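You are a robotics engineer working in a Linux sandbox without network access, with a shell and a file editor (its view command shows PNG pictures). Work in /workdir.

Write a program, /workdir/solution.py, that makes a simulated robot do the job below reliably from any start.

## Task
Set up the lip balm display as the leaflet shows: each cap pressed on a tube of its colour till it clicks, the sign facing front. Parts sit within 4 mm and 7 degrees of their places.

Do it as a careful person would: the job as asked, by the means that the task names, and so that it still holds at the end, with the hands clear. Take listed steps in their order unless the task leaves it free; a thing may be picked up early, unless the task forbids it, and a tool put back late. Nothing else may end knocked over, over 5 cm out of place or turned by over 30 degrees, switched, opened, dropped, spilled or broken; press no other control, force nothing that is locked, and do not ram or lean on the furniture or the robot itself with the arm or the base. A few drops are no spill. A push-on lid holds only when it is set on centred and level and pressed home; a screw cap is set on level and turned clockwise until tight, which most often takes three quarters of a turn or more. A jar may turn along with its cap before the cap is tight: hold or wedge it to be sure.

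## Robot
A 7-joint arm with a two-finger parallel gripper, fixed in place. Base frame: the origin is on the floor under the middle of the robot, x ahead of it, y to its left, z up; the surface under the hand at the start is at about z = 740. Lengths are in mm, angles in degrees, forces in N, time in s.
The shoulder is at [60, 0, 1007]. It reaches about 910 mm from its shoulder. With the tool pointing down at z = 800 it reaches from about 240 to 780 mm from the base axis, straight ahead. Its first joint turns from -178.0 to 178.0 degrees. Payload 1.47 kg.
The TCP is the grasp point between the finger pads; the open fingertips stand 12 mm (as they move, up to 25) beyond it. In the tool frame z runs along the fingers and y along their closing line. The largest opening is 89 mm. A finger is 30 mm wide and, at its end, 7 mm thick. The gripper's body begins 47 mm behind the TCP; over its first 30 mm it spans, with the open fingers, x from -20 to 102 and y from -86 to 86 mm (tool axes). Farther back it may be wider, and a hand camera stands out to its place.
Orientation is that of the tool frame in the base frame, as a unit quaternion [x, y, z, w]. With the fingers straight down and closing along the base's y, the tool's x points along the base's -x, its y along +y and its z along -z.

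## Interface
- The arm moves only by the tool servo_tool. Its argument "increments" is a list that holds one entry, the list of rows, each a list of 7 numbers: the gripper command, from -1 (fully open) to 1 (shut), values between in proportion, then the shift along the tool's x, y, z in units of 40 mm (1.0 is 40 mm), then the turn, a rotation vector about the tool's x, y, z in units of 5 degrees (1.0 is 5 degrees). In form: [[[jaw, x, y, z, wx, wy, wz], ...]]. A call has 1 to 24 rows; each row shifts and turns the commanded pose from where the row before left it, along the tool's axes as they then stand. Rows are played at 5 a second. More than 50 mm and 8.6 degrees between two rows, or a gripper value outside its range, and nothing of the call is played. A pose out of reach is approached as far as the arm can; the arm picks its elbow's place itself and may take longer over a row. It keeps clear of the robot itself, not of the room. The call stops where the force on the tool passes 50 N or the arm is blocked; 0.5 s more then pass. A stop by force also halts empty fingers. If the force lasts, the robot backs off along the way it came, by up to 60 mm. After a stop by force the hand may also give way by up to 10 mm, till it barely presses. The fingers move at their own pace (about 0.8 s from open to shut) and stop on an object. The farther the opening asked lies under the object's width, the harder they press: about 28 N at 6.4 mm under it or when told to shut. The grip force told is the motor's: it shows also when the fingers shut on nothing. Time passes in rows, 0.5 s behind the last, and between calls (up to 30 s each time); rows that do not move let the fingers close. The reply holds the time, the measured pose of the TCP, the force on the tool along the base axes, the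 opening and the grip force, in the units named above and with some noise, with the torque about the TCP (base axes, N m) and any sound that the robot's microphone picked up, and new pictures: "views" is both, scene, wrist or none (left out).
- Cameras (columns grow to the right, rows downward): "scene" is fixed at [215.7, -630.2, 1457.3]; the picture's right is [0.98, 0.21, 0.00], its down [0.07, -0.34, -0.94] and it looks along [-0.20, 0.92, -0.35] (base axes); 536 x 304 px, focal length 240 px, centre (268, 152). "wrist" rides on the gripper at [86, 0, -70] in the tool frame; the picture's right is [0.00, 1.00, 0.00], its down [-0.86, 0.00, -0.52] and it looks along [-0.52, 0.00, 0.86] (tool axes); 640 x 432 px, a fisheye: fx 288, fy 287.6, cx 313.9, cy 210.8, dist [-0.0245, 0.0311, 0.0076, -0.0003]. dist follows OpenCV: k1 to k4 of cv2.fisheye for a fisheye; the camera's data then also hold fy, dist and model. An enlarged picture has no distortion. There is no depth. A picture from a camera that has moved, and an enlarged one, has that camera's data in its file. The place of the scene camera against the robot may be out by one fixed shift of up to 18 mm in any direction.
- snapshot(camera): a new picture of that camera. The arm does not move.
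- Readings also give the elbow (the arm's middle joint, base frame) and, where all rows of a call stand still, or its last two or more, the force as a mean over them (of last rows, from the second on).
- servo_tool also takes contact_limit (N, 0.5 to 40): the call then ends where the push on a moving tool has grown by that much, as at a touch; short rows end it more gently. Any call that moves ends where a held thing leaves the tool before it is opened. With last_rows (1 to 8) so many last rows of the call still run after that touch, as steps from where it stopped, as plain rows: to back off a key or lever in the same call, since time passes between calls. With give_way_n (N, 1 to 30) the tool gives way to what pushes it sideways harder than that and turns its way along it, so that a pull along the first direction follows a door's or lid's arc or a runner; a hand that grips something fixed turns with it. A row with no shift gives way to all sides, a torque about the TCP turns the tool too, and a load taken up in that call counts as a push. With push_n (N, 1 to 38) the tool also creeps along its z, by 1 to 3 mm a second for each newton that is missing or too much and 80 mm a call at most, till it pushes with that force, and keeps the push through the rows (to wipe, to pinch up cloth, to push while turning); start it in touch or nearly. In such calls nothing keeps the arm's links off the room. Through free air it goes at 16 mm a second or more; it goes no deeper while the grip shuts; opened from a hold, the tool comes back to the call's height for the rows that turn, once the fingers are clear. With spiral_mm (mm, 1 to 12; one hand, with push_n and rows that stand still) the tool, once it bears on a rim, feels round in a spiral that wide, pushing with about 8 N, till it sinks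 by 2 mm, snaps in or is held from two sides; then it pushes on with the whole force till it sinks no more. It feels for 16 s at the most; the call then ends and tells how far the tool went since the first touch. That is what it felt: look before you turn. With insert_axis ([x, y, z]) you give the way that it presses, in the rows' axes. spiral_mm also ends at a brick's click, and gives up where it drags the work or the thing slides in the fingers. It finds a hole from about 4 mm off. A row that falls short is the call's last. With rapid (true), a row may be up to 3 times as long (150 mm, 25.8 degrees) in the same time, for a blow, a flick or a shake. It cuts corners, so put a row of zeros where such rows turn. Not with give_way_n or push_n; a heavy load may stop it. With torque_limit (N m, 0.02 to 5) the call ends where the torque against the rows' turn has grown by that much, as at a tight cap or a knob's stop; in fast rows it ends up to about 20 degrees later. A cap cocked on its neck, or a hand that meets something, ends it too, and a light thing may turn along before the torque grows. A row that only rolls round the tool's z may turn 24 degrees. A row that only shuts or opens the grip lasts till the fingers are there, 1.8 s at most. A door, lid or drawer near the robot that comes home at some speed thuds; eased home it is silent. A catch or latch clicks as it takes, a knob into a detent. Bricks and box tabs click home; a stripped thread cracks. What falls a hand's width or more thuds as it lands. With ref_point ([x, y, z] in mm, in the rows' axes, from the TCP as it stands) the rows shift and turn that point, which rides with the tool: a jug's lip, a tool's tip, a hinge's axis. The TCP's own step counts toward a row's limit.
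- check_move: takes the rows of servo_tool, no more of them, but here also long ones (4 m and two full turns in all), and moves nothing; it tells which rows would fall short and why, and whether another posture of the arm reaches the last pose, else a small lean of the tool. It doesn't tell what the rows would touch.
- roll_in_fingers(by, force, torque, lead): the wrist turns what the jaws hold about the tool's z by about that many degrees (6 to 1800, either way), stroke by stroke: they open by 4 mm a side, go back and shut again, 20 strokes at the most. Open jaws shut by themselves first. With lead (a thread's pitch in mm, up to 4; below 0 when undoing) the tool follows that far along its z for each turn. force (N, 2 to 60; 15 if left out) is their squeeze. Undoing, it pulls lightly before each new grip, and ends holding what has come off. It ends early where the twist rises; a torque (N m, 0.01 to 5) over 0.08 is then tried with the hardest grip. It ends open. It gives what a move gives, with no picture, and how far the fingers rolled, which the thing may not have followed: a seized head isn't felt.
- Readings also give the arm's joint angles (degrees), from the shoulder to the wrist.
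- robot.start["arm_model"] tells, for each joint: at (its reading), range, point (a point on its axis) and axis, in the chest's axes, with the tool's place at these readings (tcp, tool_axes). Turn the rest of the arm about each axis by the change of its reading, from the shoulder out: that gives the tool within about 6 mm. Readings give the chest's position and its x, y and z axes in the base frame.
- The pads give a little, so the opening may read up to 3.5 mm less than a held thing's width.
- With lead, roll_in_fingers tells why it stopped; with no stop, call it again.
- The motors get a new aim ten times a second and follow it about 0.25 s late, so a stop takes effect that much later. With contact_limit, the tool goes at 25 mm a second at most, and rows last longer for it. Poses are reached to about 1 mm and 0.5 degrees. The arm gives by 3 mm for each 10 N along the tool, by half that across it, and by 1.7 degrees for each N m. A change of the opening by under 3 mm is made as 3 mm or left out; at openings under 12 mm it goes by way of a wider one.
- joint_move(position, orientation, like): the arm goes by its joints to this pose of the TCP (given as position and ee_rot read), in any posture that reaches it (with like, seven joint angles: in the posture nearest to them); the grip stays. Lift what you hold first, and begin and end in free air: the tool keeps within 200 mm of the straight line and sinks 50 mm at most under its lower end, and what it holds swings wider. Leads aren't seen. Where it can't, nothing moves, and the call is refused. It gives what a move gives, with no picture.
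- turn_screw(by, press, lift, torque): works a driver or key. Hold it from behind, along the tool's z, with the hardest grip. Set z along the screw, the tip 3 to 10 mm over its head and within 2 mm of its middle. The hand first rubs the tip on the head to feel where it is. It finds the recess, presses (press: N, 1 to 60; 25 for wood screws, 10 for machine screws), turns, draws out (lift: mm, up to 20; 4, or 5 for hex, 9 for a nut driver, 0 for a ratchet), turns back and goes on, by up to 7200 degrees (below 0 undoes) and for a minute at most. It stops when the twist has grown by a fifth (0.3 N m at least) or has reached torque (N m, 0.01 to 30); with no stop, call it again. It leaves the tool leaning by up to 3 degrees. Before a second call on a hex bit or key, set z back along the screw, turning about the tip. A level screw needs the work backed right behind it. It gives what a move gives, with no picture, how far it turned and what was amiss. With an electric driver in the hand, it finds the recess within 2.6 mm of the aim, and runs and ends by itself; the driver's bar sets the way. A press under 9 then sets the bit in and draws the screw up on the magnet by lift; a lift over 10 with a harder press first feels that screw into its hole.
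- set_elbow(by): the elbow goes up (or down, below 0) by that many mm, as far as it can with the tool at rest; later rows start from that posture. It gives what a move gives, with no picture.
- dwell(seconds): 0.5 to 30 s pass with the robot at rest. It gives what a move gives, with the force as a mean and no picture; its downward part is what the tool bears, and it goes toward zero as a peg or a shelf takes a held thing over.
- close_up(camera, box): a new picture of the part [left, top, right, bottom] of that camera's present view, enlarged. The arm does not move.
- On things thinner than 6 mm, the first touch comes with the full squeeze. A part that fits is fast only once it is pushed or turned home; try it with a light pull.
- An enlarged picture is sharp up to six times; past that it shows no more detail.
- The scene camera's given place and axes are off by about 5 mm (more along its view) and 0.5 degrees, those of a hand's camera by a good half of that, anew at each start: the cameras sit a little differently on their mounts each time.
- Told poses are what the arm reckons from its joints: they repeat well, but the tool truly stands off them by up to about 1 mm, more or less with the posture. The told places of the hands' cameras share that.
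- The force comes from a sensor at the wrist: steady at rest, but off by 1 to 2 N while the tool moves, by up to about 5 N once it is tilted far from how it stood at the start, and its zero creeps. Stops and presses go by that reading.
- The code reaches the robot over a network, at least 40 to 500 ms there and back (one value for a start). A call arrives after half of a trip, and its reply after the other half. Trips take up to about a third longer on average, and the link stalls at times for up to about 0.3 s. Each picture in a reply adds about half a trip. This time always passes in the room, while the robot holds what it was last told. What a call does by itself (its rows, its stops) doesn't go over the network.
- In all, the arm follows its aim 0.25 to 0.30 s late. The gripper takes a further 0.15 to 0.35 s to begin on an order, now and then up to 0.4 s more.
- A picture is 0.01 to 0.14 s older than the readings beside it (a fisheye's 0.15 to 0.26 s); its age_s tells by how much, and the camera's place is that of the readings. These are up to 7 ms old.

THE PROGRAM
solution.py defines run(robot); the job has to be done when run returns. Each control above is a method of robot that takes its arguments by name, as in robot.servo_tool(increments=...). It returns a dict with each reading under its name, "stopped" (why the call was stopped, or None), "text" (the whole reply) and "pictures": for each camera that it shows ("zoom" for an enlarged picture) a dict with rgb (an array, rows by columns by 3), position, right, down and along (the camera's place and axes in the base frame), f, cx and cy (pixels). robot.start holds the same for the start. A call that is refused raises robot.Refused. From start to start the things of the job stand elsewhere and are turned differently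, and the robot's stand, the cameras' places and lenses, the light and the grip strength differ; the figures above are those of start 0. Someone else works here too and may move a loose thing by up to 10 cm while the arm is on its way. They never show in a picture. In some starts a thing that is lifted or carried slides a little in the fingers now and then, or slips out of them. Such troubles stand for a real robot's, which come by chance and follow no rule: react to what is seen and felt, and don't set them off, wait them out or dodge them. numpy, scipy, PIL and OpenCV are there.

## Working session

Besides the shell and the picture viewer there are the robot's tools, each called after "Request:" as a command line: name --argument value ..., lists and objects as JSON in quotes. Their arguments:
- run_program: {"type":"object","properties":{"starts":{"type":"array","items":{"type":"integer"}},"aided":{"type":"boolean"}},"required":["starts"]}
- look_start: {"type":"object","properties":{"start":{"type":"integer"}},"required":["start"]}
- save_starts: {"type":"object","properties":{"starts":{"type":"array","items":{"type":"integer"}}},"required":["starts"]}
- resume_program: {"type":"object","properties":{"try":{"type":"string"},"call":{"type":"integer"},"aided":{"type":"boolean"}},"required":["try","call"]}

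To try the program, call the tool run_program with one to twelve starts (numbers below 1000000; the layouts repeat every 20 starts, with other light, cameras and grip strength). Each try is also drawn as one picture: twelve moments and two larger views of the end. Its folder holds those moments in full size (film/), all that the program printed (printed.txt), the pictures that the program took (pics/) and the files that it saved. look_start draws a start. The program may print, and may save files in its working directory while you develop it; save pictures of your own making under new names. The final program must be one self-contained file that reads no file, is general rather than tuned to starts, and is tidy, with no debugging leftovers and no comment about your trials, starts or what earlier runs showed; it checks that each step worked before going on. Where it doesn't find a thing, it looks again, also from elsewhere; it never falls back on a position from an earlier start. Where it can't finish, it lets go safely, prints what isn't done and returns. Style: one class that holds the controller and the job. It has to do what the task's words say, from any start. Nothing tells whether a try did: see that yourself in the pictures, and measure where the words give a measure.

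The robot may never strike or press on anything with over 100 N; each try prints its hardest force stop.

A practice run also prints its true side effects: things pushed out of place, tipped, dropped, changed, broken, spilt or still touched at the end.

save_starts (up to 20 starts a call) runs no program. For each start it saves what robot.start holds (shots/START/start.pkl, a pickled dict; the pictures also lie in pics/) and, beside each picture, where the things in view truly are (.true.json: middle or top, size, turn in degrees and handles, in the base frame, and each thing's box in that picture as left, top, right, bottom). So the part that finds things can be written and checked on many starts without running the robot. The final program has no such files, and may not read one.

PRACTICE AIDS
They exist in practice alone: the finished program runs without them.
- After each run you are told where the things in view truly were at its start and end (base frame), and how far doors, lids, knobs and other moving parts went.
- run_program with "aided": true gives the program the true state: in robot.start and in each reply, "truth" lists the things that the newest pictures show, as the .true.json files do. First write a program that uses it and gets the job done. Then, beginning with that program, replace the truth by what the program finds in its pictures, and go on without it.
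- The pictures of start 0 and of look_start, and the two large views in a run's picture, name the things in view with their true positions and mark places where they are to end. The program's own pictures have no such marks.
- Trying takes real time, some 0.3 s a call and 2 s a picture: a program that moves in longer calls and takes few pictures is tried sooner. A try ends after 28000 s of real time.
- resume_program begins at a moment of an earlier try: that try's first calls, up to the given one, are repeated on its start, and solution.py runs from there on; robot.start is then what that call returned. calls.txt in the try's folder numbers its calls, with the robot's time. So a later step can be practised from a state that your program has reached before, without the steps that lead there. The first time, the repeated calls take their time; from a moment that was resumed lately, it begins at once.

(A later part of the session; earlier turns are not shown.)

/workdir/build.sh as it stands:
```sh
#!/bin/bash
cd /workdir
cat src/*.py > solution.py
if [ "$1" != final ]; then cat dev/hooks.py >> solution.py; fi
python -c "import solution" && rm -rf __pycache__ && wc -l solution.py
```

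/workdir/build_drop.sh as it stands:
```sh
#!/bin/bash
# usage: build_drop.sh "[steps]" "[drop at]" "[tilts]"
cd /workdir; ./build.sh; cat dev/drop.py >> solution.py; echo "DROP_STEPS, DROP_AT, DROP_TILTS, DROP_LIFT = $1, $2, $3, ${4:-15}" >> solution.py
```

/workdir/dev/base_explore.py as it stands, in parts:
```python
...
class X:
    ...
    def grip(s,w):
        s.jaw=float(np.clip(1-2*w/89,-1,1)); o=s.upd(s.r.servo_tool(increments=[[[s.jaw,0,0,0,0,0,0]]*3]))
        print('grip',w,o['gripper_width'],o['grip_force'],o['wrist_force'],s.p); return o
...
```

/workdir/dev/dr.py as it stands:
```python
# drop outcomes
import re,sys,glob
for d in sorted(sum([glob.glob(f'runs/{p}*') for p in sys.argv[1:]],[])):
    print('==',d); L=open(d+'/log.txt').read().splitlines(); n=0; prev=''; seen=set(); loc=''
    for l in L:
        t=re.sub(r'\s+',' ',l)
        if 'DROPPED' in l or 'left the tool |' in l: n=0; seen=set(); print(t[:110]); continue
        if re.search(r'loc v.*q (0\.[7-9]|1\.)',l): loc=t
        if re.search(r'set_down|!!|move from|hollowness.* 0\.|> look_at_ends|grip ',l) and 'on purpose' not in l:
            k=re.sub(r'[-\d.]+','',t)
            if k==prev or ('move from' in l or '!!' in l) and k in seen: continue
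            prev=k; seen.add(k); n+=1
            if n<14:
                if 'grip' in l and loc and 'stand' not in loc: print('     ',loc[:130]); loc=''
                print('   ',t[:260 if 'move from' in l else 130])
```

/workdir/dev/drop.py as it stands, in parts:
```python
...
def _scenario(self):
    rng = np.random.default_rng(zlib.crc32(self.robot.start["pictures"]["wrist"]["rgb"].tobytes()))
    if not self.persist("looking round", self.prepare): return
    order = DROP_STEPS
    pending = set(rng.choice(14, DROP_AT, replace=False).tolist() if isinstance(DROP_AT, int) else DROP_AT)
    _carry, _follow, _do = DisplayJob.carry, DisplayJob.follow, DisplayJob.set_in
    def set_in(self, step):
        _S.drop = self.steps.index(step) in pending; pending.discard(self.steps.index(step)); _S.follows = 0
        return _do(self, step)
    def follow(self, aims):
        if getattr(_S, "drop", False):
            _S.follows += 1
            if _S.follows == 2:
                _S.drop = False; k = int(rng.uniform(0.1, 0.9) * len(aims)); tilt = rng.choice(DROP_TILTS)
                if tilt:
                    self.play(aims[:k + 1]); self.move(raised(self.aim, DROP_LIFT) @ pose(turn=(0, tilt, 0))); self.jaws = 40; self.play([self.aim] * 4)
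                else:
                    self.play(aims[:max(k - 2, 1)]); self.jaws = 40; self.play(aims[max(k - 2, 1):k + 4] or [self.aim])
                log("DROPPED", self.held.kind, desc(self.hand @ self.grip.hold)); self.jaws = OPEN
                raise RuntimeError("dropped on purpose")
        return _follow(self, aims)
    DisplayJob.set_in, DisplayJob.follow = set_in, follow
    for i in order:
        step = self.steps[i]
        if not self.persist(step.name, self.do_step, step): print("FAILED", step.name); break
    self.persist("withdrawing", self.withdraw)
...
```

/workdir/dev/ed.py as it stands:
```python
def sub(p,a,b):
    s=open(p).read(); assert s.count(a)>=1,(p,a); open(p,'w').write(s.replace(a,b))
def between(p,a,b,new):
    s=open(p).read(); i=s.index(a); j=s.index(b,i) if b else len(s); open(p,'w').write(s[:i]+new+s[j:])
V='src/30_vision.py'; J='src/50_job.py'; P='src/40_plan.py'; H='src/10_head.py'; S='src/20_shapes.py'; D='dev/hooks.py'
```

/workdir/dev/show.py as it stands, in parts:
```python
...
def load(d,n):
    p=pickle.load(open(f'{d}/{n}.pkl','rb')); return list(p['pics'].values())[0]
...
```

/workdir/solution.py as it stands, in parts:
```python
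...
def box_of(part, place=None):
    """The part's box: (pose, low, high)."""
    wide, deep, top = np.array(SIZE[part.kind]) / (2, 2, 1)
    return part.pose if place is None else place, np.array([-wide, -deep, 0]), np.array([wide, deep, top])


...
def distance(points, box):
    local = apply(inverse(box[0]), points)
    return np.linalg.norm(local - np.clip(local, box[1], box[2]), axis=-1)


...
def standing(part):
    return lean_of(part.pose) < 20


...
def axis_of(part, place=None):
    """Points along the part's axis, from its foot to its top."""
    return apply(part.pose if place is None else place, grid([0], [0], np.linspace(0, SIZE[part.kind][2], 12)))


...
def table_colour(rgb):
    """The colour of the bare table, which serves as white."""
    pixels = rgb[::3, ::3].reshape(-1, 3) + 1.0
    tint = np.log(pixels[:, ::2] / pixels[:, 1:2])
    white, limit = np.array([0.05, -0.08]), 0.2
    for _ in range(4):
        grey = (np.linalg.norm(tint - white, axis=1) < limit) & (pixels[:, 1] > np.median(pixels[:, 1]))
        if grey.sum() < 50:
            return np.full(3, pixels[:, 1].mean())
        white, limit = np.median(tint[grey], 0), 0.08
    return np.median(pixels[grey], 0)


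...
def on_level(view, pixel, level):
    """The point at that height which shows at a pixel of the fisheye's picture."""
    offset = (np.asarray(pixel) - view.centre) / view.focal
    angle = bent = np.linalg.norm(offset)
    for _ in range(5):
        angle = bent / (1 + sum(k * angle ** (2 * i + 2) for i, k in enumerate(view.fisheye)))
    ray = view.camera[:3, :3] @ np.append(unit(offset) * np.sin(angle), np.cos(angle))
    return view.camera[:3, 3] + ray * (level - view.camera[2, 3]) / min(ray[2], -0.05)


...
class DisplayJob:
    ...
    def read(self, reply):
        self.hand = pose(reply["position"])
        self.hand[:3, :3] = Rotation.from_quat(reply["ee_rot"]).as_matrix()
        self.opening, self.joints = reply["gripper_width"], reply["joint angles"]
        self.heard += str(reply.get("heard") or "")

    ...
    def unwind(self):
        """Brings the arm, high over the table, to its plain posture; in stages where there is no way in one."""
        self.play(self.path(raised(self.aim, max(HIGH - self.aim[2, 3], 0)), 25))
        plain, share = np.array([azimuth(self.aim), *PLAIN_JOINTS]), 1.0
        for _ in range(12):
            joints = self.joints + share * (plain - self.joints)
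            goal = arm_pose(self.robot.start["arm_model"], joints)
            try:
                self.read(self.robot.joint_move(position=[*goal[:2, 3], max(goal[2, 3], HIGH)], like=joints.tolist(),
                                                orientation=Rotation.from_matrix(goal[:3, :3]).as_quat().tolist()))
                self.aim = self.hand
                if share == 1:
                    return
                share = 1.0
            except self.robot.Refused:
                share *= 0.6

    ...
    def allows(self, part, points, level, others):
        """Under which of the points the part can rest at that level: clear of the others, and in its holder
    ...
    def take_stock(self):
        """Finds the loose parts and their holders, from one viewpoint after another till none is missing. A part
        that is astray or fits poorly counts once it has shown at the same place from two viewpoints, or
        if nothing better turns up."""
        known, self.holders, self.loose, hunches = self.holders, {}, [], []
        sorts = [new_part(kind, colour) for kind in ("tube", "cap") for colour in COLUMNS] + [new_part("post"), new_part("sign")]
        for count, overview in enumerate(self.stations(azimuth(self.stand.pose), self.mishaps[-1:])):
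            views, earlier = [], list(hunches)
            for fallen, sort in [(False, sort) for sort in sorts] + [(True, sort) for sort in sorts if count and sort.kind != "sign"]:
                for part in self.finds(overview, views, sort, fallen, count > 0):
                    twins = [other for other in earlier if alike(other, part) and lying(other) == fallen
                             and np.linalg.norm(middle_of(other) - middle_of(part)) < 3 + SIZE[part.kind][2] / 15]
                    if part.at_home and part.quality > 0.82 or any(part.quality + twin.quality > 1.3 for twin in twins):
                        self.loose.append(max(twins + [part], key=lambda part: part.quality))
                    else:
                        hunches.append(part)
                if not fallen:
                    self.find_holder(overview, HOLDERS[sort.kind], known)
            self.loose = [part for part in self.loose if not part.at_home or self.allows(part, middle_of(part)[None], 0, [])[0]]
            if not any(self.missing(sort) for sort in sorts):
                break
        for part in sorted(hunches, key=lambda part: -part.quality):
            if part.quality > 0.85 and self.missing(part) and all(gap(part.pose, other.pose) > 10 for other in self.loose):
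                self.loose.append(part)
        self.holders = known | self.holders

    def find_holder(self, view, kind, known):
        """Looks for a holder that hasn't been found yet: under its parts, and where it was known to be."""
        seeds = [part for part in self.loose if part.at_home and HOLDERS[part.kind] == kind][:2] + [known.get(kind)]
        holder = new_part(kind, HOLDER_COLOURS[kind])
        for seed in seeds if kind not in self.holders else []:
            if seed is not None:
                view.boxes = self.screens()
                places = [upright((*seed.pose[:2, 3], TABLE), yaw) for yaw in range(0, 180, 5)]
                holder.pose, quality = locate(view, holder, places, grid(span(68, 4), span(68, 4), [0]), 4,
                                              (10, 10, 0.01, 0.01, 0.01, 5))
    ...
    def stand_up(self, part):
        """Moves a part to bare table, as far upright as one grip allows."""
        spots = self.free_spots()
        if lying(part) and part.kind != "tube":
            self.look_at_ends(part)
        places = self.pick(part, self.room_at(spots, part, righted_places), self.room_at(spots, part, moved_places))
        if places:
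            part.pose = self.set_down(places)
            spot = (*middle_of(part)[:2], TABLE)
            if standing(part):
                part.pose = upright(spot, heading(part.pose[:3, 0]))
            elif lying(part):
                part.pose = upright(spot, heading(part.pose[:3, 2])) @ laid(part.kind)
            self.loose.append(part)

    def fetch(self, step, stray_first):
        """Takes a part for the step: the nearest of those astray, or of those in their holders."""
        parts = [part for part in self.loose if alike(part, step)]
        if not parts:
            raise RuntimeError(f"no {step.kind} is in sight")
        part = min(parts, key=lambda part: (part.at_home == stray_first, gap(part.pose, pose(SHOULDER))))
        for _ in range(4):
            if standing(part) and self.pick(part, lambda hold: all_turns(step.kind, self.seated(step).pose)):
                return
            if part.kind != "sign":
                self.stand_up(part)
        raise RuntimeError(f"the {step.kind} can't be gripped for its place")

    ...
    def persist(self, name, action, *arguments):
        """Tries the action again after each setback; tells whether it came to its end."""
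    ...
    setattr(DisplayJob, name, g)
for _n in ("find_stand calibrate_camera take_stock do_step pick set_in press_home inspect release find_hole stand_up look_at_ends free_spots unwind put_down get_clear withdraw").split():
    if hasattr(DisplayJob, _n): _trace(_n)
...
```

Request:
run_program --starts '[105,106,107,108]' --aided true

```text
start 105: the program ran to its end; ended at 771 s after 426 calls; force stops 0; side effects: none; picture: runs/042_start105/film.png
truly, at the start (base frame, mm): display stand middle [474.0, 286.0, 766.0], turned 64.0 degrees; mint lip balm middle [380.0, 439.0, 776.0], turned -120.0 degrees; rose lip balm middle [314.0, 454.0, 776.0], turned -95.0 degrees; honey lip balm middle [400.0, 504.0, 776.0], turned -70.0 degrees; mint lip balm middle [337.0, 414.0, 776.0], turned -45.0 degrees; rose lip balm middle [423.0, 464.0, 776.0], turned -20.0 degrees; honey lip balm middle [357.0, 479.0, 776.0], turned 5.0 degrees; sign post middle [679.0, 248.0, 806.0], turned -44.0 degrees; sign post middle [723.0, 206.0, 806.0], turned -134.0 degrees; display sign middle [726.0, 253.0, 781.0], turned -44.0 degrees; balm cap middle [509.0, 75.0, 757.0], turned 122.0 degrees; balm cap middle [618.0, 89.0, 757.0], turned 122.0 degrees; balm cap middle [576.0, 63.0, 757.0], turned 122.0 degrees; balm cap middle [594.0, 128.0, 757.0], turned 122.0 degrees; balm cap middle [538.0, 111.0, 757.0], turned -65.0 degrees; balm cap middle [517.0, 37.0, 757.0], turned 142.0 degrees
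truly, at the end (base frame, mm): display stand middle [474.0, 286.0, 766.0], turned 64.0 degrees; mint lip balm middle [380.0, 439.0, 776.0], turned -120.0 degrees; rose lip balm middle [472.0, 287.0, 803.0], turned -111.0 degrees; honey lip balm middle [400.0, 504.0, 776.0], turned -70.0 degrees; mint lip balm middle [452.0, 247.0, 803.0], turned -86.0 degrees; rose lip balm middle [423.0, 464.0, 776.0], turned -20.0 degrees; honey lip balm middle [492.0, 328.0, 803.0], turned -67.0 degrees; sign post middle [679.0, 248.0, 806.0], turned -44.0 degrees; sign post middle [723.0, 206.0, 806.0], turned -134.0 degrees; display sign middle [726.0, 253.0, 781.0], turned -44.0 degrees; balm cap middle [452.0, 247.0, 830.0], turned -125.0 degrees; balm cap middle [618.0, 89.0, 757.0], turned 122.0 degrees; balm cap middle [576.0, 63.0, 757.0], turned 122.0 degrees; balm cap middle [594.0, 128.0, 757.0], turned 122.0 degrees; balm cap middle [472.0, 287.0, 830.0], turned 81.0 degrees; balm cap middle [492.0, 328.0, 830.0], turned -154.0 degrees
mint cap of the back row: dropped on purpose
rose cap of the back row: dropped on purpose
honey cap of the back row: dropped on purpose

start 106: the program ran to its end; ended at 1259 s after 658 calls; force stops 0; side effects: none; picture: runs/042_start106/film.png
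truly, at the start (base frame, mm): display stand middle [354.0, -92.0, 766.0], turned -177.0 degrees; mint lip balm middle [366.0, 87.0, 776.0], turned -142.0 degrees; rose lip balm middle [311.0, 126.0, 776.0], turned -117.0 degrees; honey lip balm middle [410.0, 139.0, 776.0], turned -92.0 degrees; mint lip balm middle [317.0, 80.0, 776.0], turned -67.0 degrees; rose lip balm middle [416.0, 94.0, 776.0], turned -42.0 degrees; honey lip balm middle [360.0, 133.0, 776.0], turned -17.0 degrees; sign post middle [485.0, -270.0, 806.0], turned -87.0 degrees; sign post middle [489.0, -330.0, 806.0], turned -177.0 degrees; display sign middle [523.0, -298.0, 781.0], turned -87.0 degrees; balm cap middle [289.0, -220.0, 757.0], turned 74.0 degrees; balm cap middle [372.0, -292.0, 757.0], turned 74.0 degrees; balm cap middle [324.0, -278.0, 757.0], turned 74.0 degrees; balm cap middle [385.0, -248.0, 757.0], turned 74.0 degrees; balm cap middle [355.0, -223.0, 757.0], turned -73.0 degrees; balm cap middle [276.0, -264.0, 757.0], turned 74.0 degrees
truly, at the end (base frame, mm): display stand middle [354.0, -92.0, 766.0], turned -177.0 degrees; mint lip balm middle [366.0, 87.0, 776.0], turned -142.0 degrees; rose lip balm middle [355.0, -94.0, 803.0], turned -160.0 degrees; honey lip balm middle [410.0, 139.0, 776.0], turned -92.0 degrees; mint lip balm middle [399.0, -92.0, 803.0], turned -170.0 degrees; rose lip balm middle [416.0, 94.0, 776.0], turned -42.0 degrees; honey lip balm middle [310.0, -96.0, 803.0], turned -129.0 degrees; sign post middle [485.0, -270.0, 806.0], turned -87.0 degrees; sign post middle [489.0, -330.0, 806.0], turned -177.0 degrees; display sign middle [523.0, -298.0, 781.0], turned -87.0 degrees; balm cap middle [399.0, -92.0, 830.0], turned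 -79.0 degrees; balm cap middle [355.0, -94.0, 830.0], turned 103.0 degrees; balm cap middle [325.0, -279.0, 757.0], turned 74.0 degrees; balm cap middle [385.0, -248.0, 757.0], turned 74.0 degrees; balm cap middle [345.0, -272.0, 756.0], turned 13.0 degrees; balm cap middle [310.0, -96.0, 831.0], turned 144.0 degrees
mint cap of the back row: dropped on purpose
rose cap of the back row: dropped on purpose
rose cap of the back row: the cap can't be gripped for its place
rose cap of the back row: the cap can't be gripped for its place
honey cap of the back row: dropped on purpose

start 107: the program ran to its end; ended at 1103 s after 621 calls; force stops 0; side effects: none; picture: runs/042_start107/film.png
truly, at the start (base frame, mm): display stand middle [437.0, -236.0, 766.0], turned 8.0 degrees; mint lip balm middle [311.0, -90.0, 776.0], turned -161.0 degrees; rose lip balm middle [270.0, -35.0, 776.0], turned -136.0 degrees; honey lip balm middle [369.0, -54.0, 776.0], turned -111.0 degrees; mint lip balm middle [262.0, -80.0, 776.0], turned -86.0 degrees; rose lip balm middle [360.0, -99.0, 776.0], turned -61.0 degrees; honey lip balm middle [319.0, -45.0, 776.0], turned -36.0 degrees; sign post middle [475.0, -411.0, 806.0], turned -87.0 degrees; sign post middle [478.0, -470.0, 806.0], turned -177.0 degrees; display sign middle [513.0, -439.0, 781.0], turned -87.0 degrees; balm cap middle [262.0, -346.0, 757.0], turned 106.0 degrees; balm cap middle [354.0, -405.0, 757.0], turned 94.0 degrees; balm cap middle [304.0, -409.0, 757.0], turned 94.0 degrees; balm cap middle [351.0, -360.0, 757.0], turned 94.0 degrees; balm cap middle [301.0, -363.0, 757.0], turned 94.0 degrees; balm cap middle [254.0, -412.0, 757.0], turned 94.0 degrees
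truly, at the end (base frame, mm): display stand middle [437.0, -235.0, 766.0], turned 7.0 degrees; mint lip balm middle [311.0, -90.0, 776.0], turned -161.0 degrees; rose lip balm middle [437.0, -233.0, 803.0], turned -143.0 degrees; honey lip balm middle [369.0, -54.0, 776.0], turned -111.0 degrees; mint lip balm middle [392.0, -239.0, 803.0], turned -33.0 degrees; rose lip balm middle [360.0, -99.0, 776.0], turned -61.0 degrees; honey lip balm middle [482.0, -228.0, 803.0], turned 48.0 degrees; sign post middle [475.0, -411.0, 806.0], turned -87.0 degrees; sign post middle [478.0, -470.0, 806.0], turned -177.0 degrees; display sign middle [513.0, -439.0, 781.0], turned -87.0 degrees; balm cap middle [392.0, -239.0, 830.0], turned 9.0 degrees; balm cap middle [355.0, -406.0, 757.0], turned 93.0 degrees; balm cap middle [482.0, -228.0, 830.0], turned 151.0 degrees; balm cap middle [351.0, -360.0, 757.0], turned 94.0 degrees; balm cap middle [437.0, -233.0, 830.0], turned -124.0 degrees; balm cap middle [338.0, -386.0, 756.0], turned 49.0 degrees
mint cap of the back row: dropped on purpose
rose cap of the back row: dropped on purpose
honey cap of the back row: dropped on purpose
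honey cap of the back row: the cap can't be gripped for its place
honey cap of the back row: the cap can't be gripped for its place

start 108: the program ran to its end; ended at 538 s after 311 calls; force stops 0; side effects: none; picture: runs/042_start108/film.png
truly, at the start (base frame, mm): display stand middle [420.0, 242.0, 766.0], turned -108.0 degrees; mint lip balm middle [307.0, 390.0, 776.0], turned -79.0 degrees; rose lip balm middle [247.0, 358.0, 776.0], turned -54.0 degrees; honey lip balm middle [279.0, 452.0, 776.0], turned -29.0 degrees; mint lip balm middle [290.0, 343.0, 776.0], turned -4.0 degrees; rose lip balm middle [323.0, 438.0, 776.0], turned 21.0 degrees; honey lip balm middle [263.0, 405.0, 776.0], turned 46.0 degrees; sign post middle [620.0, 205.0, 806.0], turned -46.0 degrees; sign post middle [661.0, 162.0, 806.0], turned -136.0 degrees; display sign middle [667.0, 209.0, 781.0], turned -46.0 degrees; balm cap middle [477.0, 82.0, 757.0], turned 138.0 degrees; balm cap middle [578.0, 126.0, 757.0], turned 138.0 degrees; balm cap middle [544.0, 89.0, 757.0], turned 138.0 degrees; balm cap middle [544.0, 157.0, 757.0], turned 138.0 degrees; balm cap middle [510.0, 120.0, 757.0], turned 138.0 degrees; balm cap middle [511.0, 52.0, 757.0], turned 138.0 degrees
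truly, at the end (base frame, mm): display stand middle [420.0, 242.0, 766.0], turned -108.0 degrees; mint lip balm middle [307.0, 390.0, 776.0], turned -79.0 degrees; rose lip balm middle [422.0, 241.0, 803.0], turned -86.0 degrees; honey lip balm middle [279.0, 452.0, 776.0], turned -29.0 degrees; mint lip balm middle [436.0, 284.0, 803.0], turned 48.0 degrees; rose lip balm middle [323.0, 438.0, 776.0], turned 21.0 degrees; honey lip balm middle [408.0, 199.0, 803.0], turned 104.0 degrees; sign post middle [620.0, 205.0, 806.0], turned -46.0 degrees; sign post middle [661.0, 162.0, 806.0], turned -136.0 degrees; display sign middle [667.0, 209.0, 781.0], turned -46.0 degrees; balm cap middle [436.0, 284.0, 830.0], turned -153.0 degrees; balm cap middle [578.0, 126.0, 757.0], turned 138.0 degrees; balm cap middle [544.0, 89.0, 757.0], turned 138.0 degrees; balm cap middle [544.0, 157.0, 757.0], turned 138.0 degrees; balm cap middle [422.0, 241.0, 830.0], turned -162.0 degrees; balm cap middle [408.0, 199.0, 830.0], turned -174.0 degrees
mint cap of the back row: dropped on purpose
rose cap of the back row: dropped on purpose
honey cap of the back row: dropped on purpose
```

```bash
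cd /workdir && python dev/dr.py 042 | cut -c1-150 | grep -v "hollow\|look_at" | head -90; grep -h "hollowness" runs/042*/log.txt | awk '{printf "%s ", $NF}'; cat dev/ng.py
```

```text
== runs/042_start105
[ 188.7] DROPPED cap [450.9 247.9 855.3] yaw -26.8 lean 0.2
      [ 300.9] loc v103 cap mint [465.4 196.9 770. ] yaw -3.0 lean 0.0 q 0.79 err [-1.6 -2.1 -0. ] tilt 0 yaw 128.0
    [ 300.9] grip [472. 194. 801.] roll 70 pitch 0*0 open 25.1 cost 4.938271604938272 strain 8.3
      [ 307.4] loc v104 cap mint [466.8 199.5 770. ] yaw -0.1 lean 0.0 q 1.00 err [-0.2 0.5 0. ] tilt 0 yaw 128.0
    [ 307.4] grip [472. 194. 801.] roll 70 pitch 0*0 open 25.1 cost 4.938271604938272 strain 8.1
[ 366.4] DROPPED cap [513.8 194.4 802.5] yaw 57.1 lean 0.2
      [ 447.4] loc v138 sign [725.4 249.1 746. ] yaw -44.6 lean 4.9 q 0.91 err [ 1.5 -1.8 -0.1] tilt 4 yaw -44.0
    [ 447.4] grip [524. 149. 775.] roll 77 pitch 24*1 open 25.1 cost 0.0 strain 1.6
      [ 460.6] loc v139 cap rose [530.7 140.8 740. ] yaw -1.4 lean 0.0 q 0.98 err [-0.3 0.8 -0. ] tilt 0 yaw -47.0
    [ 460.6] grip [526. 150. 775.] roll 79 pitch 24*1 open 25.1 cost 0.0 strain 1.6
[ 515.4] DROPPED cap [504.8 169.9 800.5] yaw 7.9 lean 0.1
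      [ 628.2] loc v186 cap honey [459.5 167.2 748.1] yaw -56.3 lean 90.0 q 1.00 err [0.4 0.6 0.1] tilt 90 yaw 34.0
    [ 628.2] grip none
    [ 628.2] grip [473. 147. 768.] roll 76 pitch 0*0 open 25.1 cost 1 strain 4.2
      [ 630.5] loc v187 cap honey [468.8 152.1 748.1] yaw 123.8 lean 90.0 q 0.96 err [-0.2 0.6 0.1] tilt 90 yaw 34.0
    [ 630.5] grip none
    [ 630.5] grip [472. 147. 768.] roll 76 pitch 0*0 open 25.100000000000016 cost 1 strain 3.9
    [ 641.3] set_down 55 strain 0.3 [262.8 285.9 748. ] yaw 166.0 lean 90.0 roll 68 pitch 0*-1
      [ 680.4] loc v192 cap honey [263.4 286.2 748. ] yaw 165.2 lean 90.0 q 1.00 err [-0.3 -0.4 0. ] tilt 90 yaw 76.0
    [ 680.4] grip [241. 292. 768.] roll 73 pitch 62*1 open 25.1 cost 0.0 strain 3.4
    [ 703.4] set_down 115 strain 0.6 [245.2 380.3 742.2] yaw -116.0 lean 16.0 roll 0 pitch 12*-1
      [ 695.8] loc v194 cap honey [263.8 287. 748.1] yaw 165.6 lean 90.0 q 0.88 err [0.1 0.2 0.1] tilt 90 yaw 76.0
    [ 724.0] grip [244. 378. 770.] roll -0 pitch 0*0 open 25.1 cost 0.0 strain 0.0
      [ 732.6] loc v195 cap honey [245.7 383.1 740. ] yaw -118.0 lean 0.0 q 0.98 err [ 0.7 0.1 -0. ] tilt 0 yaw -139.0
    [ 732.6] grip [246. 383. 770.] roll 2 pitch 0*0 open 25.1 cost 0.0 strain 0.0
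== runs/042_start106
[ 198.9] DROPPED cap [ 368. -130.4 848.2] yaw 20.7 lean 0.1
      [ 287.1] loc v98 tube rose [418.7 95. 745. ] yaw 0.3 lean 0.0 q 0.87 err [2.7 1. 0.3] tilt 0 yaw -42.0
    [ 287.1] grip [ 328. -184. 770.] roll 56 pitch 0*0 open 25.1 cost 4.938271604938272 strain 8.8
      [ 293.3] loc v99 cap mint [ 326.7 -178.8 740. ] yaw -0.1 lean 0.0 q 1.00 err [-0.3 -0.8 0. ] tilt 0 yaw 79.0
    [ 293.3] grip [ 322. -196. 772.] roll -112 pitch 24*1 open 25.1 cost 4.938271604938272 strain 9.7
[ 365.3] DROPPED cap [ 354.8 -147.3 832.1] yaw 10.5 lean 0.0
      [ 466.3] loc v145 cap rose [ 346.2 -280.6 756. ] yaw -76.4 lean 90.0 q 1.00 err [ 0.2 -0.8 0. ] tilt 90 yaw 13.0
    [ 466.3] grip none
      [ 502.5] loc v150 cap rose [ 342.9 -262.9 756.1] yaw -77.1 lean 90.0 q 1.00 err [ 0.9 -0.7 0.1] tilt 90 yaw 13.0
    [ 502.5] grip none
      [ 532.8] loc v155 cap rose [ 342.5 -263. 756.1] yaw -77.7 lean 90.0 q 1.00 err [ 0.5 -0.7 0.1] tilt 90 yaw 13.0
    [ 532.8] grip none
      [ 562.9] loc v160 cap rose [ 342.5 -263.1 756.1] yaw -77.3 lean 90.0 q 1.00 err [ 0.5 -0.9 0.1] tilt 90 yaw 13.0
    [ 562.9] grip none
      [ 567.5] loc v161 cap rose [ 342. -263.5 756.1] yaw -77.6 lean 90.0 q 0.88 err [-0.1 -1.3 0.1] tilt 90 yaw 13.0
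    [ 567.5] !! the cap can't be gripped for its place
[ 926.4] DROPPED cap [ 289.5 -196.9 798.2] yaw 10.3 lean 0.3
      [1030.5] loc v303 cap honey [ 274.2 -248.5 756.1] yaw 142.1 lean 90.0 q 1.00 err [ 0.1 -1. 0.1] tilt 90 yaw 52.0
    [1030.5] grip none
    [1030.5] grip [ 279. -252. 776.] roll -11 pitch 0*0 open 25.100000000000016 cost 1 strain 7.9
      [1037.2] loc v304 cap honey [ 273.7 -248.9 756.1] yaw 141.6 lean 90.0 q 1.00 err [-0.3 -1.3 0.1] tilt 90 yaw 52.0
    [1037.2] grip none
    [1037.2] grip [ 278. -253. 776.] roll -11 pitch 0*0 open 25.100000000000016 cost 1 strain 7.9
    [1050.6] set_down 28 strain 0.3 [ 221.3 -208.7 748. ] yaw 59.5 lean 90.0 roll 67 pitch 0*1
      [1112.3] loc v311 cap honey [ 220.9 -208.7 748.1] yaw 60.2 lean 90.0 q 0.84 err [-0.6 0.1 0.1] tilt 90 yaw -29.0
    [1112.3] grip none
    [1112.3] grip [ 218. -214. 768.] roll 66 pitch 0*0 open 25.100000000000012 cost 1 strain 0.3
      [1117.4] loc v312 cap honey [ 220.9 -208.7 748.1] yaw 60.1 lean 90.0 q 0.97 err [-0.6 0.1 0.1] tilt 90 yaw -29.0
    [1117.4] grip none
    [1117.4] grip [ 218. -214. 768.] roll 66 pitch 0*0 open 25.100000000000005 cost 1 strain 0.3
== runs/042_start107
[ 192.4] DROPPED cap [ 393.5 -240.7 854.6] yaw 68.9 lean 0.2
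      [ 342.0] loc v116 cap mint [ 191.7 -322.3 748. ] yaw 26.8 lean 90.0 q 1.00 err [ 0.8 -0.2 0. ] tilt 90 yaw -63.0
    [ 342.0] grip [ 211. -312. 770.] roll -91 pitch 10*-1 open 25.1 cost 0.0 strain 1.0
    [ 355.9] set_down 120 strain 3.4 [ 266.7 -236.3 742.2] yaw 11.6 lean 16.0 roll -63 pitch 64*1
      [ 348.3] loc v118 cap mint [ 192.2 -321.6 748. ] yaw 29.1 lean 90.0 q 1.00 err [1.1 0.5 0. ] tilt 90 yaw -63.0
    [ 373.9] grip [ 269. -236. 770.] roll -0 pitch 0*0 open 25.1 cost 0.0 strain 0.0
      [ 384.0] loc v119 cap mint [ 263.6 -237. 740. ] yaw 14.5 lean 0.0 q 0.85 err [ 0.6 0. -0. ] tilt 0 yaw -11.0
    [ 384.0] grip [ 264. -237. 770.] roll -4 pitch 0*0 open 25.1 cost 0.0 strain 0.0
[ 438.0] DROPPED cap [ 379.2 -290.4 839. ] yaw 32.9 lean 0.3
      [ 513.9] loc v159 tube honey [369. -53. 745.] yaw -7.7 lean 0.0 q 0.89 err [-0. 1. 0.3] tilt 0 yaw -111.0
    [ 513.9] grip [ 343. -323. 773.] roll 71 pitch 12*1 open 25.1 cost 0.0 strain 11.1
      [ 518.8] loc v160 cap rose [ 340.5 -326.9 740. ] yaw -0.0 lean 0.0 q 0.94 err [1.5 0.1 0. ] tilt 0 yaw 118.0
    [ 518.8] grip [ 343. -323. 773.] roll 71 pitch 12*1 open 25.1 cost 0.0 strain 11.4
[ 574.8] DROPPED cap [ 354.7 -332.1 800. ] yaw 22.8 lean 0.2
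      [ 682.8] loc v215 cap honey [ 332.2 -379.7 756.1] yaw -40.2 lean 90.0 q 0.92 err [1.1 0.5 0.1] tilt 90 yaw 49.0
    [ 682.8] grip none
      [ 711.9] loc v220 cap honey [ 332.1 -379.7 756. ] yaw -40.7 lean 90.0 q 1.00 err [0.9 0.4 0. ] tilt 90 yaw 49.0
    [ 711.9] grip none
      [ 738.4] loc v225 cap honey [ 331.6 -380.1 756. ] yaw -40.6 lean 90.0 q 0.98 err [ 0.4 -0. 0. ] tilt 90 yaw 49.0
    [ 738.4] grip none
      [ 780.9] loc v232 cap honey [ 332.4 -379.9 756.1] yaw -40.4 lean 90.0 q 0.96 err [1.2 0.2 0.1] tilt 90 yaw 49.0
    [ 780.9] grip none
      [ 783.0] loc v233 cap honey [ 332.5 -379.5 756.1] yaw -40.4 lean 90.0 q 0.98 err [1.4 0.6 0.1] tilt 90 yaw 49.0
    [ 783.0] !! the cap can't be gripped for its place
== runs/042_start108
[ 199.7] DROPPED cap [440.8 260.4 852.2] yaw 23.9 lean 0.2
      [ 263.3] loc v74 cap mint [452.7 206.3 792. ] yaw -0.0 lean 0.0 q 0.79 err [0.7 0.3 0. ] tilt 0 yaw 146.0
    [ 263.3] grip [453. 206. 822.] roll 29 pitch 0*0 open 25.1 cost 0.0 strain 4.3
      [ 268.6] loc v75 cap mint [452.6 205.8 792. ] yaw -1.1 lean 0.0 q 1.00 err [ 0.6 -0.2 -0. ] tilt 0 yaw 146.0
    [ 268.6] grip [453. 206. 822.] roll 29 pitch 0*0 open 25.1 cost 0.0 strain 4.3
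[ 327.4] DROPPED cap [436.6 223.3 848.8] yaw 34.9 lean 0.2
      [ 390.3] loc v108 cap rose [467.7 178.9 792. ] yaw -0.0 lean 0.0 q 0.98 err [ 0.7 -0.1 -0. ] tilt 0 yaw 158.0
0.07 0.17 0.18 0.13 -0.15 -0.13 0.12 0.1 0.16 0.13 0.17 -0.13 -0.09 0.13 0.1 0.15 0.1 0.13 0.11 -0.15 -0.08 0.11 0.09 0.08 0.1 0.1 0.11 0.17 0.15 0.1 0.14 -0.01 0.13 0.0 0.0 0.07 0.09 0.15 0.07 0.11 0.16 0.16 0.13 0.16 0.11 0.02 0.0 0.0 0.12 0.05 0.11 0.04 0.11 0.04 0.0 0.0 -0.13 -0.13 0.12 0.05 0.1 0.06 0.13 0.04 0.15 0.13 0.18 0.18 0.16 0.17 exec(open('/workdir/dev/lib.py').read())
p,parts,boxes=raw(rundir(sys.argv[1]),'nogrip'); part=SimpleNamespace(**p); print(part.kind,desc(part.pose))
for b in boxes:
    d=distance(middle_of(part),b)
    if d<70: print(round(d,1),b[1],b[2],desc(b[0]))
res=[]
for g in grips(part):
    pts=apply(g.hand,hand_points(g.opening)); 
    pen=[(distance(pts,b)<1).sum() for b in boxes]
    res.append((sum(pen),strain(g.hand,boxes,g.opening),wrist_roll(g.hand),180-lean_of(g.hand),g.cost,[(i,n) for i,n in enumerate(pen) if n]))
for r in sorted(res,key=lambda r:r[:2])[:6]: print(r)
im=np.full((700,700,3),255,np.uint8); c=middle_of(part)
def px(P): return np.round(np.c_[350-(P[:,1]-c[1])*2.5,350-(P[:,0]-c[0])*2.5]).astype(np.int32)
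for i,b in enumerate(boxes+[box_of(part)]):
    P=corners_of(b); cv2.polylines(im,[cv2.convexHull(px(P))],True,(0,0,255) if i==len(boxes) else (0,0,0)); cv2.putText(im,f'{i}:{P[:,2].max()-740:.0f}',tuple(px(P).mean(0).astype(int).tolist()),0,0.45,(200,0,0))
cv2.imwrite('dev/out.png',im)
```

```bash
cd /workdir && cat > /tmp/e5.py <<'E'
exec(open('dev/ed.py').read())
sub(J,'''        """Moves a part to bare table, as far upright as one grip allows."""''','''        """Moves a part to bare table, as far upright as one grip allows; tells if there was such a grip."""''')
sub(J,'''            self.loose.append(part)

    def fetch(''','''            self.loose.append(part)
        return bool(places)

    def make_room(self, part):
        """Moves the part's nearest neighbour out of the fingers' way."""
        near = [(distance(axis_of(part), box_of(other)).min(), other) for other in self.loose
                if other is not part and other.kind != "sign"]
        apart, neighbour = min(near, key=lambda item: item[0], default=(np.inf, None))
        if apart < 40:
            self.stand_up(neighbour)

    def fetch(''')
sub(J,'''            if part.kind != "sign":
                self.stand_up(part)
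''','''            if part.kind != "sign" and not self.stand_up(part):
                self.make_room(part)
''')
sub(J,'''        for _ in range(4):
            if standing(part) and self.pick''','''        for _ in range(5):
            if standing(part) and self.pick''')
sub('dev/drop.py','''    if not self.persist("looking round", self.prepare): return
''','''    for i in globals().get("DROP_DONE", []): self.steps[i].done = True
    if not self.persist("looking round", self.prepare): return
''')
sub(D,'stand_up look_at_ends','stand_up make_room look_at_ends')
E
python /tmp/e5.py; awk '/DROPPED/{n++} n==2' runs/042_start106/log.txt | grep "> " | head -4; ./build_drop.sh "[4,5]" "[]" "[0]"; echo "DROP_DONE=[0,1,2,3]" >> solution.py
```

```text
[ 365.3] > get_clear call 213
[ 368.8]   > unwind call 215
[ 372.2] > do_step rose cap of the back row  call 217
[ 372.2]   > find_stand call 217
1657 solution.py
```

Request:
resume_program --try "042_start106" --call 217 --aided true

```text
start 106: the program crashed; ended at 373 s after 1 calls; force stops 0; side effects: none; picture: runs/043_start106/film.png
truly, at the start (base frame, mm): display stand middle [354.0, -92.0, 766.0], turned -177.0 degrees; mint lip balm middle [366.0, 87.0, 776.0], turned -142.0 degrees; rose lip balm middle [311.0, 126.0, 776.0], turned -117.0 degrees; honey lip balm middle [410.0, 139.0, 776.0], turned -92.0 degrees; mint lip balm middle [317.0, 80.0, 776.0], turned -67.0 degrees; rose lip balm middle [416.0, 94.0, 776.0], turned -42.0 degrees; honey lip balm middle [360.0, 133.0, 776.0], turned -17.0 degrees; sign post middle [485.0, -270.0, 806.0], turned -87.0 degrees; sign post middle [489.0, -330.0, 806.0], turned -177.0 degrees; display sign middle [523.0, -298.0, 781.0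], turned -87.0 degrees; balm cap middle [289.0, -220.0, 757.0], turned 74.0 degrees; balm cap middle [372.0, -292.0, 757.0], turned 74.0 degrees; balm cap middle [324.0, -278.0, 757.0], turned 74.0 degrees; balm cap middle [385.0, -248.0, 757.0], turned 74.0 degrees; balm cap middle [355.0, -223.0, 757.0], turned -73.0 degrees; balm cap middle [276.0, -264.0, 757.0], turned 74.0 degrees
truly, at the end (base frame, mm): display stand middle [354.0, -92.0, 766.0], turned -177.0 degrees; mint lip balm middle [366.0, 87.0, 776.0], turned -142.0 degrees; rose lip balm middle [354.0, -94.0, 803.0], turned -160.0 degrees; honey lip balm middle [410.0, 139.0, 776.0], turned -92.0 degrees; mint lip balm middle [399.0, -92.0, 803.0], turned -170.0 degrees; rose lip balm middle [416.0, 94.0, 776.0], turned -42.0 degrees; honey lip balm middle [310.0, -96.0, 803.0], turned -129.0 degrees; sign post middle [485.0, -270.0, 806.0], turned -87.0 degrees; sign post middle [489.0, -330.0, 806.0], turned -177.0 degrees; display sign middle [523.0, -298.0, 781.0], turned -87.0 degrees; balm cap middle [399.0, -92.0, 830.0], turned -79.0 degrees; balm cap middle [372.0, -292.0, 757.0], turned 74.0 degrees; balm cap middle [324.0, -278.0, 757.0], turned 74.0 degrees; balm cap middle [385.0, -248.0, 757.0], turned 74.0 degrees; balm cap middle [344.0, -271.0, 756.0], turned 13.0 degrees; balm cap middle [276.0, -264.0, 757.0], turned 74.0 degrees
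Traceback (most recent call last):
  File "solution.py", line 1630, in run
    try: _run(_Robot(robot))
         ~~~~^^^^^^^^^^^^^^^
  File "solution.py", line 1569, in run
    DisplayJob(robot).run()
    ~~~~~~~~~~~~~~~~~~~~~^^
  File "solution.py", line 1663, in _scenario
    rng = np.random.default_rng(zlib.crc32(self.robot.start["pictures"]["wrist"]["rgb"].tobytes()))
                                           ~~~~~~~~~~~~~~~~~~~~~~~~~~~~^^^^^^^^^
KeyError: 'wrist'
```

```bash
cd /workdir && python - <<'E'
exec(open('dev/ed.py').read())
import pickle,json
m=pickle.load(open('shots/0/start.pkl','rb'))['arm_model']
sub('dev/drop.py','''    rng = np.random.default_rng(zlib.crc32(self.robot.start["pictures"]["wrist"]["rgb"].tobytes()))
''','''    rng = np.random.default_rng(zlib.crc32(self.lens.rgb.tobytes()))
    self.robot.start.setdefault("arm_model", %s)
''' % json.dumps(m))
E
./build_drop.sh "[4,5]" "[]" "[0]"; echo "DROP_DONE=[0,1,2,3]" >> solution.py
```

```text
1657 solution.py
```

Request:
resume_program --try "042_start106" --call 217 --aided true

```text
start 106: the program crashed; ended at 373 s after 1 calls; force stops 0; side effects: none; picture: runs/044_start106/film.png
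truly, at the start (base frame, mm): display stand middle [354.0, -92.0, 766.0], turned -177.0 degrees; mint lip balm middle [366.0, 87.0, 776.0], turned -142.0 degrees; rose lip balm middle [311.0, 126.0, 776.0], turned -117.0 degrees; honey lip balm middle [410.0, 139.0, 776.0], turned -92.0 degrees; mint lip balm middle [317.0, 80.0, 776.0], turned -67.0 degrees; rose lip balm middle [416.0, 94.0, 776.0], turned -42.0 degrees; honey lip balm middle [360.0, 133.0, 776.0], turned -17.0 degrees; sign post middle [485.0, -270.0, 806.0], turned -87.0 degrees; sign post middle [489.0, -330.0, 806.0], turned -177.0 degrees; display sign middle [523.0, -298.0, 781.0], turned -87.0 degrees; balm cap middle [289.0, -220.0, 757.0], turned 74.0 degrees; balm cap middle [372.0, -292.0, 757.0], turned 74.0 degrees; balm cap middle [324.0, -278.0, 757.0], turned 74.0 degrees; balm cap middle [385.0, -248.0, 757.0], turned 74.0 degrees; balm cap middle [355.0, -223.0, 757.0], turned -73.0 degrees; balm cap middle [276.0, -264.0, 757.0], turned 74.0 degrees
truly, at the end (base frame, mm): display stand middle [354.0, -92.0, 766.0], turned -177.0 degrees; mint lip balm middle [366.0, 87.0, 776.0], turned -142.0 degrees; rose lip balm middle [354.0, -94.0, 803.0], turned -160.0 degrees; honey lip balm middle [410.0, 139.0, 776.0], turned -92.0 degrees; mint lip balm middle [399.0, -92.0, 803.0], turned -170.0 degrees; rose lip balm middle [416.0, 94.0, 776.0], turned -42.0 degrees; honey lip balm middle [310.0, -96.0, 803.0], turned -129.0 degrees; sign post middle [485.0, -270.0, 806.0], turned -87.0 degrees; sign post middle [489.0, -330.0, 806.0], turned -177.0 degrees; display sign middle [523.0, -298.0, 781.0], turned -87.0 degrees; balm cap middle [399.0, -92.0, 830.0], turned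 -79.0 degrees; balm cap middle [372.0, -292.0, 757.0], turned 74.0 degrees; balm cap middle [324.0, -278.0, 757.0], turned 74.0 degrees; balm cap middle [385.0, -248.0, 757.0], turned 74.0 degrees; balm cap middle [344.0, -271.0, 756.0], turned 13.0 degrees; balm cap middle [276.0, -264.0, 757.0], turned 74.0 degrees
Traceback (most recent call last):
  File "solution.py", line 1630, in run
    try: _run(_Robot(robot))
         ~~~~^^^^^^^^^^^^^^^
  File "solution.py", line 1569, in run
    DisplayJob(robot).run()
    ~~~~~~~~~~~~~~~~~~~~~^^
  File "solution.py", line 1664, in _scenario
    self.robot.start.setdefault("arm_model", {"at": [46.97, 2.34, 0.34, 99.93, 0.02, 77.72, -132.66], "range": [[-175.0, 175.0], [-116.0, 118.0], [-175.0, 175.0], [-3.0, 181.0], [-175.0, 175.0], [-95.0, 178.0], [-175.0, 175.0]], "point": [[60.0, 0.0, 0.0], [60.0, 0.0, 0.0], [68.2, 8.7, 292.8], [103.7, 47.3, 290.6], [341.8, 305.4, 293.6], [341.8, 305.4, 293.6], [393.3, 361.3, 196.6]], "axis": [[0.0, 0.0, 1.0], [-0.731, 0.6824, 0.0], [0.0279, 0.0298, 0.9992], [-0.735, 0.6781, 0.0002], [0.6625, 0.7183, -0.2125], [-0.735, 0.6781, 0.0005], [-0.0003, 0.0005, -1.0]], "slides": [false, false, false, false, false, false, false], "tcp": [393.3, 361.4, 46.8], "tool_axes": [[-1.0, 0.0006, 0.0003], [0.0006, 1.0, 0.0005], [-0.0003, 0.0005, -1.0]]})
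                                                                                                                                                                                                                                                                                                                                                                                                                                                                                                                                                                                                  ^^^^^
NameError: name 'false' is not defined. Did you mean: 'False'?
```

```bash
cd /workdir && sed -i 's/false/False/g' dev/drop.py && ./build_drop.sh "[4,5]" "[]" "[0]"; echo "DROP_DONE=[0,1,2,3]" >> solution.py
```

```text
1657 solution.py
```

Request:
resume_program --try "042_start106" --call 217 --aided true

```text
start 106: the program crashed; ended at 374 s after 3 calls; force stops 0; side effects: none; picture: runs/045_start106/film.png
truly, at the start (base frame, mm): display stand middle [354.0, -92.0, 766.0], turned -177.0 degrees; mint lip balm middle [366.0, 87.0, 776.0], turned -142.0 degrees; rose lip balm middle [311.0, 126.0, 776.0], turned -117.0 degrees; honey lip balm middle [410.0, 139.0, 776.0], turned -92.0 degrees; mint lip balm middle [317.0, 80.0, 776.0], turned -67.0 degrees; rose lip balm middle [416.0, 94.0, 776.0], turned -42.0 degrees; honey lip balm middle [360.0, 133.0, 776.0], turned -17.0 degrees; sign post middle [485.0, -270.0, 806.0], turned -87.0 degrees; sign post middle [489.0, -330.0, 806.0], turned -177.0 degrees; display sign middle [523.0, -298.0, 781.0], turned -87.0 degrees; balm cap middle [289.0, -220.0, 757.0], turned 74.0 degrees; balm cap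 middle [372.0, -292.0, 757.0], turned 74.0 degrees; balm cap middle [324.0, -278.0, 757.0], turned 74.0 degrees; balm cap middle [385.0, -248.0, 757.0], turned 74.0 degrees; balm cap middle [355.0, -223.0, 757.0], turned -73.0 degrees; balm cap middle [276.0, -264.0, 757.0], turned 74.0 degrees
truly, at the end (base frame, mm): display stand middle [354.0, -92.0, 766.0], turned -177.0 degrees; mint lip balm middle [366.0, 87.0, 776.0], turned -142.0 degrees; rose lip balm middle [354.0, -94.0, 803.0], turned -160.0 degrees; honey lip balm middle [410.0, 139.0, 776.0], turned -92.0 degrees; mint lip balm middle [399.0, -92.0, 803.0], turned -170.0 degrees; rose lip balm middle [416.0, 94.0, 776.0], turned -42.0 degrees; honey lip balm middle [310.0, -96.0, 803.0], turned -129.0 degrees; sign post middle [485.0, -270.0, 806.0], turned -87.0 degrees; sign post middle [489.0, -330.0, 806.0], turned -177.0 degrees; display sign middle [523.0, -298.0, 781.0], turned -87.0 degrees; balm cap middle [399.0, -92.0, 830.0], turned -79.0 degrees; balm cap middle [372.0, -292.0, 757.0], turned 74.0 degrees; balm cap middle [324.0, -278.0, 757.0], turned 74.0 degrees; balm cap middle [385.0, -248.0, 757.0], turned 74.0 degrees; balm cap middle [344.0, -271.0, 756.0], turned 13.0 degrees; balm cap middle [276.0, -264.0, 757.0], turned 74.0 degrees
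Traceback (most recent call last):
  File "solution.py", line 1630, in run
    try: _run(_Robot(robot))
         ~~~~^^^^^^^^^^^^^^^
  File "solution.py", line 1569, in run
    DisplayJob(robot).run()
    ~~~~~~~~~~~~~~~~~~~~~^^
  File "solution.py", line 1666, in _scenario
    if not self.persist("looking round", self.prepare): return
           ~~~~~~~~~~~~^^^^^^^^^^^^^^^^^^^^^^^^^^^^^^^
  File "solution.py", line 1545, in persist
    action(*arguments, attempt)
    ~~~~~~^^^^^^^^^^^^^^^^^^^^^
  File "solution.py", line 1507, in prepare
    self.find_stand()
    ~~~~~~~~~~~~~~~^^
  File "solution.py", line 1612, in g
    try: return f(self, *a, **k)
                ~^^^^^^^^^^^^^^^
  File "solution.py", line 1041, in find_stand
    for view in self.stations(self.outlook):
                ~~~~~~~~~~~~~^^^^^^^^^^^^^^
  File "solution.py", line 1032, in stations
    self.travel(hand)
    ~~~~~~~~~~~^^^^^^
  File "solution.py", line 941, in travel
    above, start = self.overhead(goal), self.overhead(self.aim)
                   ~~~~~~~~~~~~~^^^^^^
  File "solution.py", line 936, in overhead
    tops = [corners_of(box)[:, 2].max() for box in self.obstacles()] + [TABLE + SIZE["post"][2] + 5]
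                                                   ~~~~~~~~~~~~~~^^
  File "solution.py", line 977, in obstacles
    return self.terrain() + [box_of(part) for part in self.parts() if but is None or gap(part.pose, but) > 8]
                                                      ~~~~~~~~~~^^
  File "solution.py", line 962, in parts
    return self.loose + [self.seated(step) for step in self.steps if step.done]
                         ~~~~~~~~~~~^^^^^^
  File "solution.py", line 1067, in seated
    return new_part(step.kind, step.colour, self.stand.pose @ step.seat, SINKS[step.kind] * (step.kind != "cap"))
                                            ~~~~~~~~~~~~~~~~^~~~~~~~~~~
ValueError: matmul: Input operand 0 does not have enough dimensions (has 0, gufunc core with signature (n?,k),(k,m?)->(n?,m?) requires 1)
```

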